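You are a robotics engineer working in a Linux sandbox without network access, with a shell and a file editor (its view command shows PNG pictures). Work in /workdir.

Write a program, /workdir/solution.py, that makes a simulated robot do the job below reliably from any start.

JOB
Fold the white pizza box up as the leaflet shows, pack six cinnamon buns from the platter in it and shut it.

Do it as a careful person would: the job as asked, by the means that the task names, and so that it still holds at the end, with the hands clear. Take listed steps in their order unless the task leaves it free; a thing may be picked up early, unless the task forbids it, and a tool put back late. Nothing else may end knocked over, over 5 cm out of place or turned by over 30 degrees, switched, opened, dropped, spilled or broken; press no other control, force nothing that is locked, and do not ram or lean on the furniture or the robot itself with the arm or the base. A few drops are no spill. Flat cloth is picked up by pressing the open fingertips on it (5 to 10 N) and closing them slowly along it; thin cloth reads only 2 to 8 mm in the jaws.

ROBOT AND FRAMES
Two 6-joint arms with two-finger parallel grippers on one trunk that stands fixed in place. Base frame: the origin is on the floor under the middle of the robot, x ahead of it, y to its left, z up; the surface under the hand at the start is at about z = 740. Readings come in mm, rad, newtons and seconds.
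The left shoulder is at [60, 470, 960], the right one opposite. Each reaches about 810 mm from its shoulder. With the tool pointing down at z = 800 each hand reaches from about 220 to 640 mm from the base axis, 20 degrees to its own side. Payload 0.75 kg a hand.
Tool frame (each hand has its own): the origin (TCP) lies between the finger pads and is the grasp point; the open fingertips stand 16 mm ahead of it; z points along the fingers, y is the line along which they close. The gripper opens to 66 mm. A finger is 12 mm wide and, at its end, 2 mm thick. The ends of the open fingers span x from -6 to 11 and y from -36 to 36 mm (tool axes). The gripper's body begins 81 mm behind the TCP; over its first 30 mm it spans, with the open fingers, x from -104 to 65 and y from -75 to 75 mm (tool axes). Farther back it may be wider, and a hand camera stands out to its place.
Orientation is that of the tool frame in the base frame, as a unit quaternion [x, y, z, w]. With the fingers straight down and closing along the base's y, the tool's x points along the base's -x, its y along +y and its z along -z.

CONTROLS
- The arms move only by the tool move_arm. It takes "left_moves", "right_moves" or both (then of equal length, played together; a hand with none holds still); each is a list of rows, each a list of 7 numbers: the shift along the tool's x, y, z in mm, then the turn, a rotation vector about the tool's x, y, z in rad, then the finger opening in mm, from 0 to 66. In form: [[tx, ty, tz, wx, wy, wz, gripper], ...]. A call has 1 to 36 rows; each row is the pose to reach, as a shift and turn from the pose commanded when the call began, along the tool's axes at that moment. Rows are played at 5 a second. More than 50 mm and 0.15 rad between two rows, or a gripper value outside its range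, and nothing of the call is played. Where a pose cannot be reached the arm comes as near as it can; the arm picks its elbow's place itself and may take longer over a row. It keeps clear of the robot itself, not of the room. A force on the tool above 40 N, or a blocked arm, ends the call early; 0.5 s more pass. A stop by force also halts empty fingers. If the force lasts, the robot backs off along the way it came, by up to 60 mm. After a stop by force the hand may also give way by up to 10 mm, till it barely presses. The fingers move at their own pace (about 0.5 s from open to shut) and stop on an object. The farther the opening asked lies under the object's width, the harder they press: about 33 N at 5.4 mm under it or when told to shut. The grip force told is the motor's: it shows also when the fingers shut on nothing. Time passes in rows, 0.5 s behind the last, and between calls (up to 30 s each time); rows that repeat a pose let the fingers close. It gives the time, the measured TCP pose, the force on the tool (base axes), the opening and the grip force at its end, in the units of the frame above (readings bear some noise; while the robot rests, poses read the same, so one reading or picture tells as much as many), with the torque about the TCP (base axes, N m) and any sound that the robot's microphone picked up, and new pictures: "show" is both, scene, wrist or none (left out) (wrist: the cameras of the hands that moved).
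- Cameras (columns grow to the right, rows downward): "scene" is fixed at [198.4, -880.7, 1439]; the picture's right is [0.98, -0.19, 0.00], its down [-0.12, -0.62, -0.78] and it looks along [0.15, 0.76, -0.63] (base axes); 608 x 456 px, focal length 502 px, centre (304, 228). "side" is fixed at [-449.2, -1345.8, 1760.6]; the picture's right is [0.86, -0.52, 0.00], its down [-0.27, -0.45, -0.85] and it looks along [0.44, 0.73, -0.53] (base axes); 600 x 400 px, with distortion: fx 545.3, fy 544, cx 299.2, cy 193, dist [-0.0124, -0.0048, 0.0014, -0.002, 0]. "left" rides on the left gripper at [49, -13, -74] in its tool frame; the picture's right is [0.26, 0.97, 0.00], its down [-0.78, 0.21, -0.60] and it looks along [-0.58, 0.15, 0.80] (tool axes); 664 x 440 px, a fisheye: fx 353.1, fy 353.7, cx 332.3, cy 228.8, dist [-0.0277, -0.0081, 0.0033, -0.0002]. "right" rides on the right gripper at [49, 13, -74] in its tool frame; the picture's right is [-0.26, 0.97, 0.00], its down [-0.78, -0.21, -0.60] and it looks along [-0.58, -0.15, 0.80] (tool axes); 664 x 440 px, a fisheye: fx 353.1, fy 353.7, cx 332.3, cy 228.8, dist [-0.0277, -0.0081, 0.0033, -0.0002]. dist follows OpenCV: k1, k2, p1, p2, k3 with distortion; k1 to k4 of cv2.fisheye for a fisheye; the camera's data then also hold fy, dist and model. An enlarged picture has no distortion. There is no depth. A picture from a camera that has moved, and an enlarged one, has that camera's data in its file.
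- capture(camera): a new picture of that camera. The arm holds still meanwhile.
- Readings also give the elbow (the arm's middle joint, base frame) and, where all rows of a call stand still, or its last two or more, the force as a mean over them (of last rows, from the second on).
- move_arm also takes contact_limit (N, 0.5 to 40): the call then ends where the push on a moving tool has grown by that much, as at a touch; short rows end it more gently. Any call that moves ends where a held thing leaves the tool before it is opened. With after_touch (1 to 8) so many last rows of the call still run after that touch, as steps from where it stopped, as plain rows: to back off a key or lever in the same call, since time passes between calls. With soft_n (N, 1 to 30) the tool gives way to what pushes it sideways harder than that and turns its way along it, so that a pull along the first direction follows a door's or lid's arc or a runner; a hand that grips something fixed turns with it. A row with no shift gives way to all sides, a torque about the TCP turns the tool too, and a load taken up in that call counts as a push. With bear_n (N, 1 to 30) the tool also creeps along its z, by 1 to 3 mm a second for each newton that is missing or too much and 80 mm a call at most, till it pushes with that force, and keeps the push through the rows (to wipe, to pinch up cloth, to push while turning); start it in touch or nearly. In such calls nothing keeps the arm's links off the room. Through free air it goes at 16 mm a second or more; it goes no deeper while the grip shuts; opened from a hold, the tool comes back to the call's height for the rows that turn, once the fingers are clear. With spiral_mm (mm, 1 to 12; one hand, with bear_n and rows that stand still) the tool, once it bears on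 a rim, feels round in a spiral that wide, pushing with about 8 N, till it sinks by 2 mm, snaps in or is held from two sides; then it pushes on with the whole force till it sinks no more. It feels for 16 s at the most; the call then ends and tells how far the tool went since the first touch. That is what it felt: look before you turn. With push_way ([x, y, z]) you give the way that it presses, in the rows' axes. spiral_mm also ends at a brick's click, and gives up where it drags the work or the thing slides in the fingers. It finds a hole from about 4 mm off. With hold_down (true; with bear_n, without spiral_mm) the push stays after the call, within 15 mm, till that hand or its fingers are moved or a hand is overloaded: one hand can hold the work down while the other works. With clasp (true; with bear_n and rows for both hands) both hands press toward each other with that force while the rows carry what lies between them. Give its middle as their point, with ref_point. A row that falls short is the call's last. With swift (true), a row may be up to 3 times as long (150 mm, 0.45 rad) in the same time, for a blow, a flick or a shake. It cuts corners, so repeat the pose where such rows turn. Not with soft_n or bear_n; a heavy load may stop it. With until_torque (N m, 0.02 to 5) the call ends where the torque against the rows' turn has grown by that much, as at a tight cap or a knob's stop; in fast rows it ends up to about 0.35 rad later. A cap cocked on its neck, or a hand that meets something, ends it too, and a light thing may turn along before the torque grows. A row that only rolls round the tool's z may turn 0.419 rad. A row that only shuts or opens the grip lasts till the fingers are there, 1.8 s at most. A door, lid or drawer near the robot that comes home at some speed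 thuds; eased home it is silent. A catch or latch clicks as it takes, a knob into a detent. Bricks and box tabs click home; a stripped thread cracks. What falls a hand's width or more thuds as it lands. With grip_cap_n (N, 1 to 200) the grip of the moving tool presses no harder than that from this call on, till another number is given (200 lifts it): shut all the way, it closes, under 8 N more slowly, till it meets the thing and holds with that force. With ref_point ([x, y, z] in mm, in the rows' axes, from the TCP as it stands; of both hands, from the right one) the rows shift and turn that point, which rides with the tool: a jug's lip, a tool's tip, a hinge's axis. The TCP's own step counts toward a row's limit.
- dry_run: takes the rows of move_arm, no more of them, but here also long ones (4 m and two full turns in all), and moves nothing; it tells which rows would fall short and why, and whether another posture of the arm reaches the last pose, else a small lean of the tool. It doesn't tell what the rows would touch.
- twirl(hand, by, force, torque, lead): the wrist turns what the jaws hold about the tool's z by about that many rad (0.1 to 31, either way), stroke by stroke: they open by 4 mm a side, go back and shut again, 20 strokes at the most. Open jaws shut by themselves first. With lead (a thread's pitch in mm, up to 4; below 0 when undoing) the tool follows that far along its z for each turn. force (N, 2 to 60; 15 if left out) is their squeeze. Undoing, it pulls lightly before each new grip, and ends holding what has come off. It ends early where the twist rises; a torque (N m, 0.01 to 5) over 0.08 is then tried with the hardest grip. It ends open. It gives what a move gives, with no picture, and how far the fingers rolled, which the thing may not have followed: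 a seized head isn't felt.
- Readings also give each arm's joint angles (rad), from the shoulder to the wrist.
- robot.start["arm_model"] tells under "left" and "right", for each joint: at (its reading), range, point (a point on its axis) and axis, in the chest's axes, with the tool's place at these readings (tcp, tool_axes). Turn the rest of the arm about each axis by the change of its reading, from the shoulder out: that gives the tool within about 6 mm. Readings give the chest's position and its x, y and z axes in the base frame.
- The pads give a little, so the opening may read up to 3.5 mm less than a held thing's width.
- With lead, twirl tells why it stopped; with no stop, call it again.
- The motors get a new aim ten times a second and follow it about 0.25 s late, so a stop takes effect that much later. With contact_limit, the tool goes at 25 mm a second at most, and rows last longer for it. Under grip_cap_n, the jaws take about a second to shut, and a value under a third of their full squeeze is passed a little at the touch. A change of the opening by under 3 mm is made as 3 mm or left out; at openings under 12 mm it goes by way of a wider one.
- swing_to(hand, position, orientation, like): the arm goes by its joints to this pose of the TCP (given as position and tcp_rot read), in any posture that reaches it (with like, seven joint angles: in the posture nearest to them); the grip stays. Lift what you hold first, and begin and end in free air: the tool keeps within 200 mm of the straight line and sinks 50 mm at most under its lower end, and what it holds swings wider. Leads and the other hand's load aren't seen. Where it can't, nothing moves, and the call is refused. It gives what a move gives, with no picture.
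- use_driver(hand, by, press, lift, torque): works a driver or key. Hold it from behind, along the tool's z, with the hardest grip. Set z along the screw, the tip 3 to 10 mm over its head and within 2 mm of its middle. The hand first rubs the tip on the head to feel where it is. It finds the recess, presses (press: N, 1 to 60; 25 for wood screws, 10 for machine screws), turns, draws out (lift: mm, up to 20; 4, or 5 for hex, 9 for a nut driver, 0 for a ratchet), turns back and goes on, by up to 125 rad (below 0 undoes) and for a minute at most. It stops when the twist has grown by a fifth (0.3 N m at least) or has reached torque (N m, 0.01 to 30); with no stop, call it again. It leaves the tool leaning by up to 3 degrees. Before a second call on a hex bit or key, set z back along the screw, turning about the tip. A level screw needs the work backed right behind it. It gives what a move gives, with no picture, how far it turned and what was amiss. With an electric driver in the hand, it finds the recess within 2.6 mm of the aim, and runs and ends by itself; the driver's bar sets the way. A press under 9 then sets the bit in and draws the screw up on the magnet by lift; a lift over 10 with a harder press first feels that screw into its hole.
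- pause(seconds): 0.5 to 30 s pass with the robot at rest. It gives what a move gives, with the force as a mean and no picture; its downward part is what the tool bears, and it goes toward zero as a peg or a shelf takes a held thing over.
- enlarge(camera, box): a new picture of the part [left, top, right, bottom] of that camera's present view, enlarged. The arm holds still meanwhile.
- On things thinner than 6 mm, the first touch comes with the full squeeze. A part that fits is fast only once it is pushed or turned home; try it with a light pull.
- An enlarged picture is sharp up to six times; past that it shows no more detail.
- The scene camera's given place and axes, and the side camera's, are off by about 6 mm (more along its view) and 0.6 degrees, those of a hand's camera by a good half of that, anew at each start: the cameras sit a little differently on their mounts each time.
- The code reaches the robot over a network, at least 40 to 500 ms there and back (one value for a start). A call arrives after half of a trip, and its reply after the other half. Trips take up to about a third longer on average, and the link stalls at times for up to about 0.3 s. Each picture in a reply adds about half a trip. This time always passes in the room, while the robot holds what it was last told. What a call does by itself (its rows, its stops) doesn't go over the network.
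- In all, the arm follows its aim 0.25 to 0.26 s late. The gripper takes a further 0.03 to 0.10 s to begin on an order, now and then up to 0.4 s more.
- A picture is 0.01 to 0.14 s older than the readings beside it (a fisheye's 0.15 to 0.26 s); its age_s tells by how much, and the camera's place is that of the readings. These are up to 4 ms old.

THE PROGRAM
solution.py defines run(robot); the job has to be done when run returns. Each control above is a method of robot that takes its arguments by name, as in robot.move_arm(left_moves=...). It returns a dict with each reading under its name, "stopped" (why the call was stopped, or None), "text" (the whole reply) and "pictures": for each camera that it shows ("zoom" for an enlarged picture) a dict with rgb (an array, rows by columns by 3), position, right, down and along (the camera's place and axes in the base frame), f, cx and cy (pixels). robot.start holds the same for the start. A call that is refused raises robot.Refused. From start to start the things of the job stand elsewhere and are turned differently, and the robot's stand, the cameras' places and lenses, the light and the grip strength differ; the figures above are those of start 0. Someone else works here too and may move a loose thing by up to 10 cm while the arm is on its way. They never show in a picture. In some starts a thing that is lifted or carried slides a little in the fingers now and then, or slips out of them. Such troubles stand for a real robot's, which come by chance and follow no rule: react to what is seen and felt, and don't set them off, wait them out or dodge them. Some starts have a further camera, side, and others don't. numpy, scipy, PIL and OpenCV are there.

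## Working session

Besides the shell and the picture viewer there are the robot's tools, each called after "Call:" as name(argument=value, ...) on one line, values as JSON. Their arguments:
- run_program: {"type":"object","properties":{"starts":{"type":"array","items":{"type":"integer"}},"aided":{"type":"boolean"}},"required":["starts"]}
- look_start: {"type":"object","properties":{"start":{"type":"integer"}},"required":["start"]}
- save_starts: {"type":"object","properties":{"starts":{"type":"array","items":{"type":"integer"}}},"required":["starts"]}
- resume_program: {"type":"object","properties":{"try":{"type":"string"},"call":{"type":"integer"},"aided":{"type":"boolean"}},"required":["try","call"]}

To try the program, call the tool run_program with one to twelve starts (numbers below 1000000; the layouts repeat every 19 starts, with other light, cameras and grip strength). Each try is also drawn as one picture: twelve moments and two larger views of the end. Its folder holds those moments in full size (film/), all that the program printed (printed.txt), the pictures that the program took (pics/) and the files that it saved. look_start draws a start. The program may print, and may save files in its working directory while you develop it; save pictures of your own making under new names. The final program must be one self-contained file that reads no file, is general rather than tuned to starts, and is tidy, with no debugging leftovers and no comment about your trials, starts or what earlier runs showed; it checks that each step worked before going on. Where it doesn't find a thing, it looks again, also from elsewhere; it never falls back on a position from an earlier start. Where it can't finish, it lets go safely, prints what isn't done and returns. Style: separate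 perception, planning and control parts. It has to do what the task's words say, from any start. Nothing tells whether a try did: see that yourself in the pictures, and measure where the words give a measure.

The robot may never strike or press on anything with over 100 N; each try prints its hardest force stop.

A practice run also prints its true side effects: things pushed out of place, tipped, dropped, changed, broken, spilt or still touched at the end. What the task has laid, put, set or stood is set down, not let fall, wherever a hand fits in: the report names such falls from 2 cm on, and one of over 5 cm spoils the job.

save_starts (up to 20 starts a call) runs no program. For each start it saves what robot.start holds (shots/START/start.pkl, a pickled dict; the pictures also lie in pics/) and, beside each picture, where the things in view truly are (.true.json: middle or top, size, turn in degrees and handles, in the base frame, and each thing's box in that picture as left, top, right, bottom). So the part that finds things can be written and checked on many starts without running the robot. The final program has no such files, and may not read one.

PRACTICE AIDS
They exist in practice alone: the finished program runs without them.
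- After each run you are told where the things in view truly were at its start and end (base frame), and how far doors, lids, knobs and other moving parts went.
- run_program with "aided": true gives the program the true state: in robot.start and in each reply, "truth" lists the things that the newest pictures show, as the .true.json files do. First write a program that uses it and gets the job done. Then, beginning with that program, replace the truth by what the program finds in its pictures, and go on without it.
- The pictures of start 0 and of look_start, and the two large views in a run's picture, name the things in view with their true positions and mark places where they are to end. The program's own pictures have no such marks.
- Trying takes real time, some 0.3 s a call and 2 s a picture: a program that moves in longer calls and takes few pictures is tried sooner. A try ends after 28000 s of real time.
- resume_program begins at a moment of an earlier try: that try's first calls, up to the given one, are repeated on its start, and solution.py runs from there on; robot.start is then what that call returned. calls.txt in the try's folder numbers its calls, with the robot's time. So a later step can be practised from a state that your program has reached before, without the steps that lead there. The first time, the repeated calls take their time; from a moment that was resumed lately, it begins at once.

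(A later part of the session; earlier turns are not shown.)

```bash
cd /workdir; dev/S 88 | sed -E 's/[0-9]+[lr]:left ?//g' | head -80
```

```text
088_start41 survey@43(0 rezero l 4,0,-10 rezero l 1,-4,-9) clear@77(1) sides@251(12 136r:F1,-1,2 150r:F-0,-0,2 230r:F-5,-4,5) ears@318(5) roll@400(6) fw@423(2) lock@594(1 rezero r -3,-3,-7 565r:F-2,-2,1 581l:click) bears@641(2) wings@784(10) flap@825(3) lid@859(1) pack@1031(6 rezero l -1,-1,11 rezero l 0,-1,8) shut@1069(2) end@1076(0 RETIRE) 
    CKPT end call 1076 t1771 real 5 [315 -85 741 4 t0] fw 90 iw 93 l 92 lf 88 lfe 90 rfe 90 wt 86
088_start42 survey@41(0) clear@50(0) sides@259(14 237r:F3,1,1 252r:F1,0,0) ears@313(3) roll@383(5) fw@406(2) 
   !! (0) 525r:F-5,-5,1 569l:F3,-12,0 rezero r -5,-3,-8 rezero l -8,11,-49 574l:F4,-12,1 575l:F-4,13,1 RETIRE LOST 591 LOST 595 LOST 595 LOST 595 LOST 599 LOST 599 LOST 599 LOST 603 LOST 603 LOST 603 LOST 607 LOST 607 LOST 607 final.Failed: the box was lost from sight 
       zoom [347 -154 742 -4 t0] iw 78 lbe -6 ls 84 rbe -5 rfe 83 rs 84
088_start43 survey@44(0 rezero l -4,4,8 rezero l 2,-2,-9 rezero l 0,-2,-15) clear@53(2) sides@295(21 274r:F0,0,2 288r:F0,-0,0 rezero r -0,-3,-8) ears@351(7) roll@432(6) fw@455(2 449r:F2,2,0) lock@645(8 589r:F-0,0,1 594r:F-2,-1,0 632l:click) bears@702(6) wings@864(12 809r:F-7,-0,3 827r:F4,1,1 ) flap@905(3) lid@950(4) pack@1200(28 rezero l -1,2,9 rezero l 2,-3,-10 rezero l 0,0,-9 rezero l 1,6,-10 rezero l -1,3,-8 rezero l -3,0,8 rezero l -0,1,-13 rezero l -0,3,-12 rezero l -6,-6,-2) shut@1291(8) end@1298(0 RETIRE) 
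    CKPT end call 1298 t2564 real 8 [314 -91 741 9 t0] fw 90 iw 95 l 94 lf 86 lfe 90 rfe 90 wt 84
088_start44 survey@41(0) clear@50(0) sides@226(12 127r:F0,-1,6 ) ears@290(4) roll@371(6) fw@394(2) lock@589(1 533r:F-9,-7,2 540r:F-3,-3,2 547r:F4,2,4 576l:click) bears@637(3 rezero l -2,2,-11 rezero l 6,-2,9) wings@752(8 ) flap@793(3) lid@826(1) pack@978(6 rezero l -7,-5,4) shut@1016(2) end@1023(0 RETIRE) 
    CKPT end call 1023 t1823 real 6 [329 -82 741 5 t0] fw 90 iw 94 l 93 lf 86 lfe 90 rfe 90 wt 86
088_start45 survey@42(0 rezero l 3,-1,-11) clear@81(1 rezero r -5,4,-5) sides@273(13 156r:F-1,-1,2 251r:F2,1,4 266r:F0,0,2) ears@341(4) roll@437(7) fw@459(2) lock@611(1 598l:click) bears@658(2 rezero l 4,-1,8) wings@814(11) flap@850(3) lid@884(1) pack@1034(6 rezero l -2,1,8 rezero l 3,-5,9 rezero l 0,3,-8) shut@1071(2) end@1078(0 RETIRE) 
    CKPT end call 1078 t1666 real 5 [315 -90 741 5 t0] fw 90 iw 97 l 93 lf 87 lfe 90 rfe 90 wt 82
088_start48 survey@43(0 rezero l -3,-0,-10 rezero l 5,1,7) clear@52(2) sides@250(13 140r:F2,1,-1) ears@301(4) roll@384(6) fw@424(3 399r:F-1,-1,-1) lock@621(1 557r:F1,1,1 563r:F3,2,-1 608l:click) bears@686(3) wings@844(11 813r:F-6,0,5 838r:F-3,0,2) flap@885(3) lid@921(1) pack@1071(6 rezero l 0,-2,-8 rezero l -1,-2,9 rezero l -4,1,-8) shut@1109(2) end@1116(0 RETIRE) 
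    CKPT end call 1116 t1949 real 6 [322 -87 741 1 t0] fw 90 iw 97 l 90 lf 90 lfe 90 rfe 90 wt 82
088_start49 survey@41(0) clear@50(0) sides@225(12 114r:F2,-0,2 128r:F-0,-2,4) ears@297(4) roll@380(6) fw@403(2) lock@559(2 546l:click) bears@616(3) wings@762(11 ) flap@802(3) lid@836(1 rezero r -5,6,6) pack@985(6 rezero l -2,-7,9 rezero l -1,-1,9) shut@1022(2) end@1029(0 RETIRE) 
    CKPT end call 1029 t1904 real 6 [327 -84 741 5 t0] fw 90 iw 97 l 91 lf 88 lfe 90 rfe 90 wt 82
088_start51 survey@41(0) clear@50(0) sides@247(13 rezero r -2,8,4 147r:F-1,-2,3 ) ears@317(3) roll@434(8) fw@456(2) lock@659(2 607r:F4,2,2 rezero r 1,-3,-9 646l:click) bears@724(2) wings@875(11 ) flap@916(3) lid@950(1) pack@1147(8 rezero l -5,4,-9 rezero l 1,-5,8 rezero l 3,-0,8) shut@1185(2) end@1192(0 RETIRE) 
    CKPT end call 1192 t2113 real 6 [326 -94 741 11 t0] fw 90 iw 96 l 92 lf 87 lfe 90 rfe 90 wt 83
088_start52 survey@43(0 rezero l 3,-2,-9 rezero l 2,-3,-11) clear@52(0) sides@293(16 124r:F1,-0,3 166r:F-0,0,3 ) ears@369(4) roll@446(6) fw@467(2) lock@609(1 596l:click) bears@666(2) wings@833(11 ) flap@874(3) lid@917(1) pack@1053(6 rezero l 1,-1,9) shut@1093(2) end@1100(0 RETIRE) 
    CKPT end call 1100 t1916 real 9 [309 -86 741 4 t0] fw 90 iw 94 l 93 lf 87 lfe 90 rfe 90 wt 85
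088_start53 survey@42(0 rezero l 2,-2,-11) clear@51(0) sides@237(13 65r:F3,2,1 216r:F1,-0,1 230r:F-0,-0,2) ears@306(4) roll@389(6) fw@412(2) lock@634(1 535r:F-3,-2,2 542r:F-3,-3,1 550r:F-2,-2,2 rezero r -2,2,10 578r:F-5,-4,2 594r:F-4,-3,2 621l:click) bears@681(2) wings@827(10 ) flap@866(3) lid@899(1) pack@1071(7 rezero l -4,0,9 rezero l -2,-1,9) shut@1110(2) end@1117(0 RETIRE) 
    CKPT end call 1117 t2110 real 6 [314 -98 741 4 t0] fw 90 iw 93 l 90 lf 90 lfe 90 rfe 90 wt 86
088_start54 survey@43(0 rezero r -1,-2,-10 rezero l 1,-0,-14) clear@82(1) sides@269(12 rezero r 8,2,5 157r:F-4,-3,15 171r:F0,-0,2 262r:F1,-0,4) ears@317(3 rezero r 3,1,-9) roll@399(6 rezero r -1,6,9) fw@422(2) lock@572(1 559l:click) bears@619(2) wings@765(10 rezero r 5,-4,7 715r:F-6,-1,4) flap@805(3) lid@839(1) pack@988(6 rezero l -4,-1,7 rezero l 2,-6,8 rezero l 4,-2,-8) shut@1027(2) end@1034(0 RETIRE rezero r -0,6,6) 
    CKPT end call 1034 t1678 real 6 [314 -83 741 1 t0] fw 90 iw 96 l 92 lf 87 lfe 90 rfe 90 wt 84
088_start55 survey@41(0) clear@50(0) sides@286(15 157r:F1,-0,4 264r:F2,3,2 279r:F1,0,2) ears@369(5) roll@448(6) fw@471(2) 
   !! (0) 592l:F-2,8,3 593r:F-3,-3,0 596l:F1,-6,0 597l:F2,-7,0 598l:F1,-3,-0 RETIRE rezero r -3,1,-9 LOST 614 LOST 618 LOST 618 LOST 618 LOST 622 LOST 622 LOST 622 LOST 626 LOST 626 LOST 626 LOST 630 LOST 630 LOST 630 final.Failed: the box was lost from sight 
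       zoom [329 -157 742 3 t0] iw 84 lbe -8 ls 83 rbe -9 rfe 81 rs 84
```

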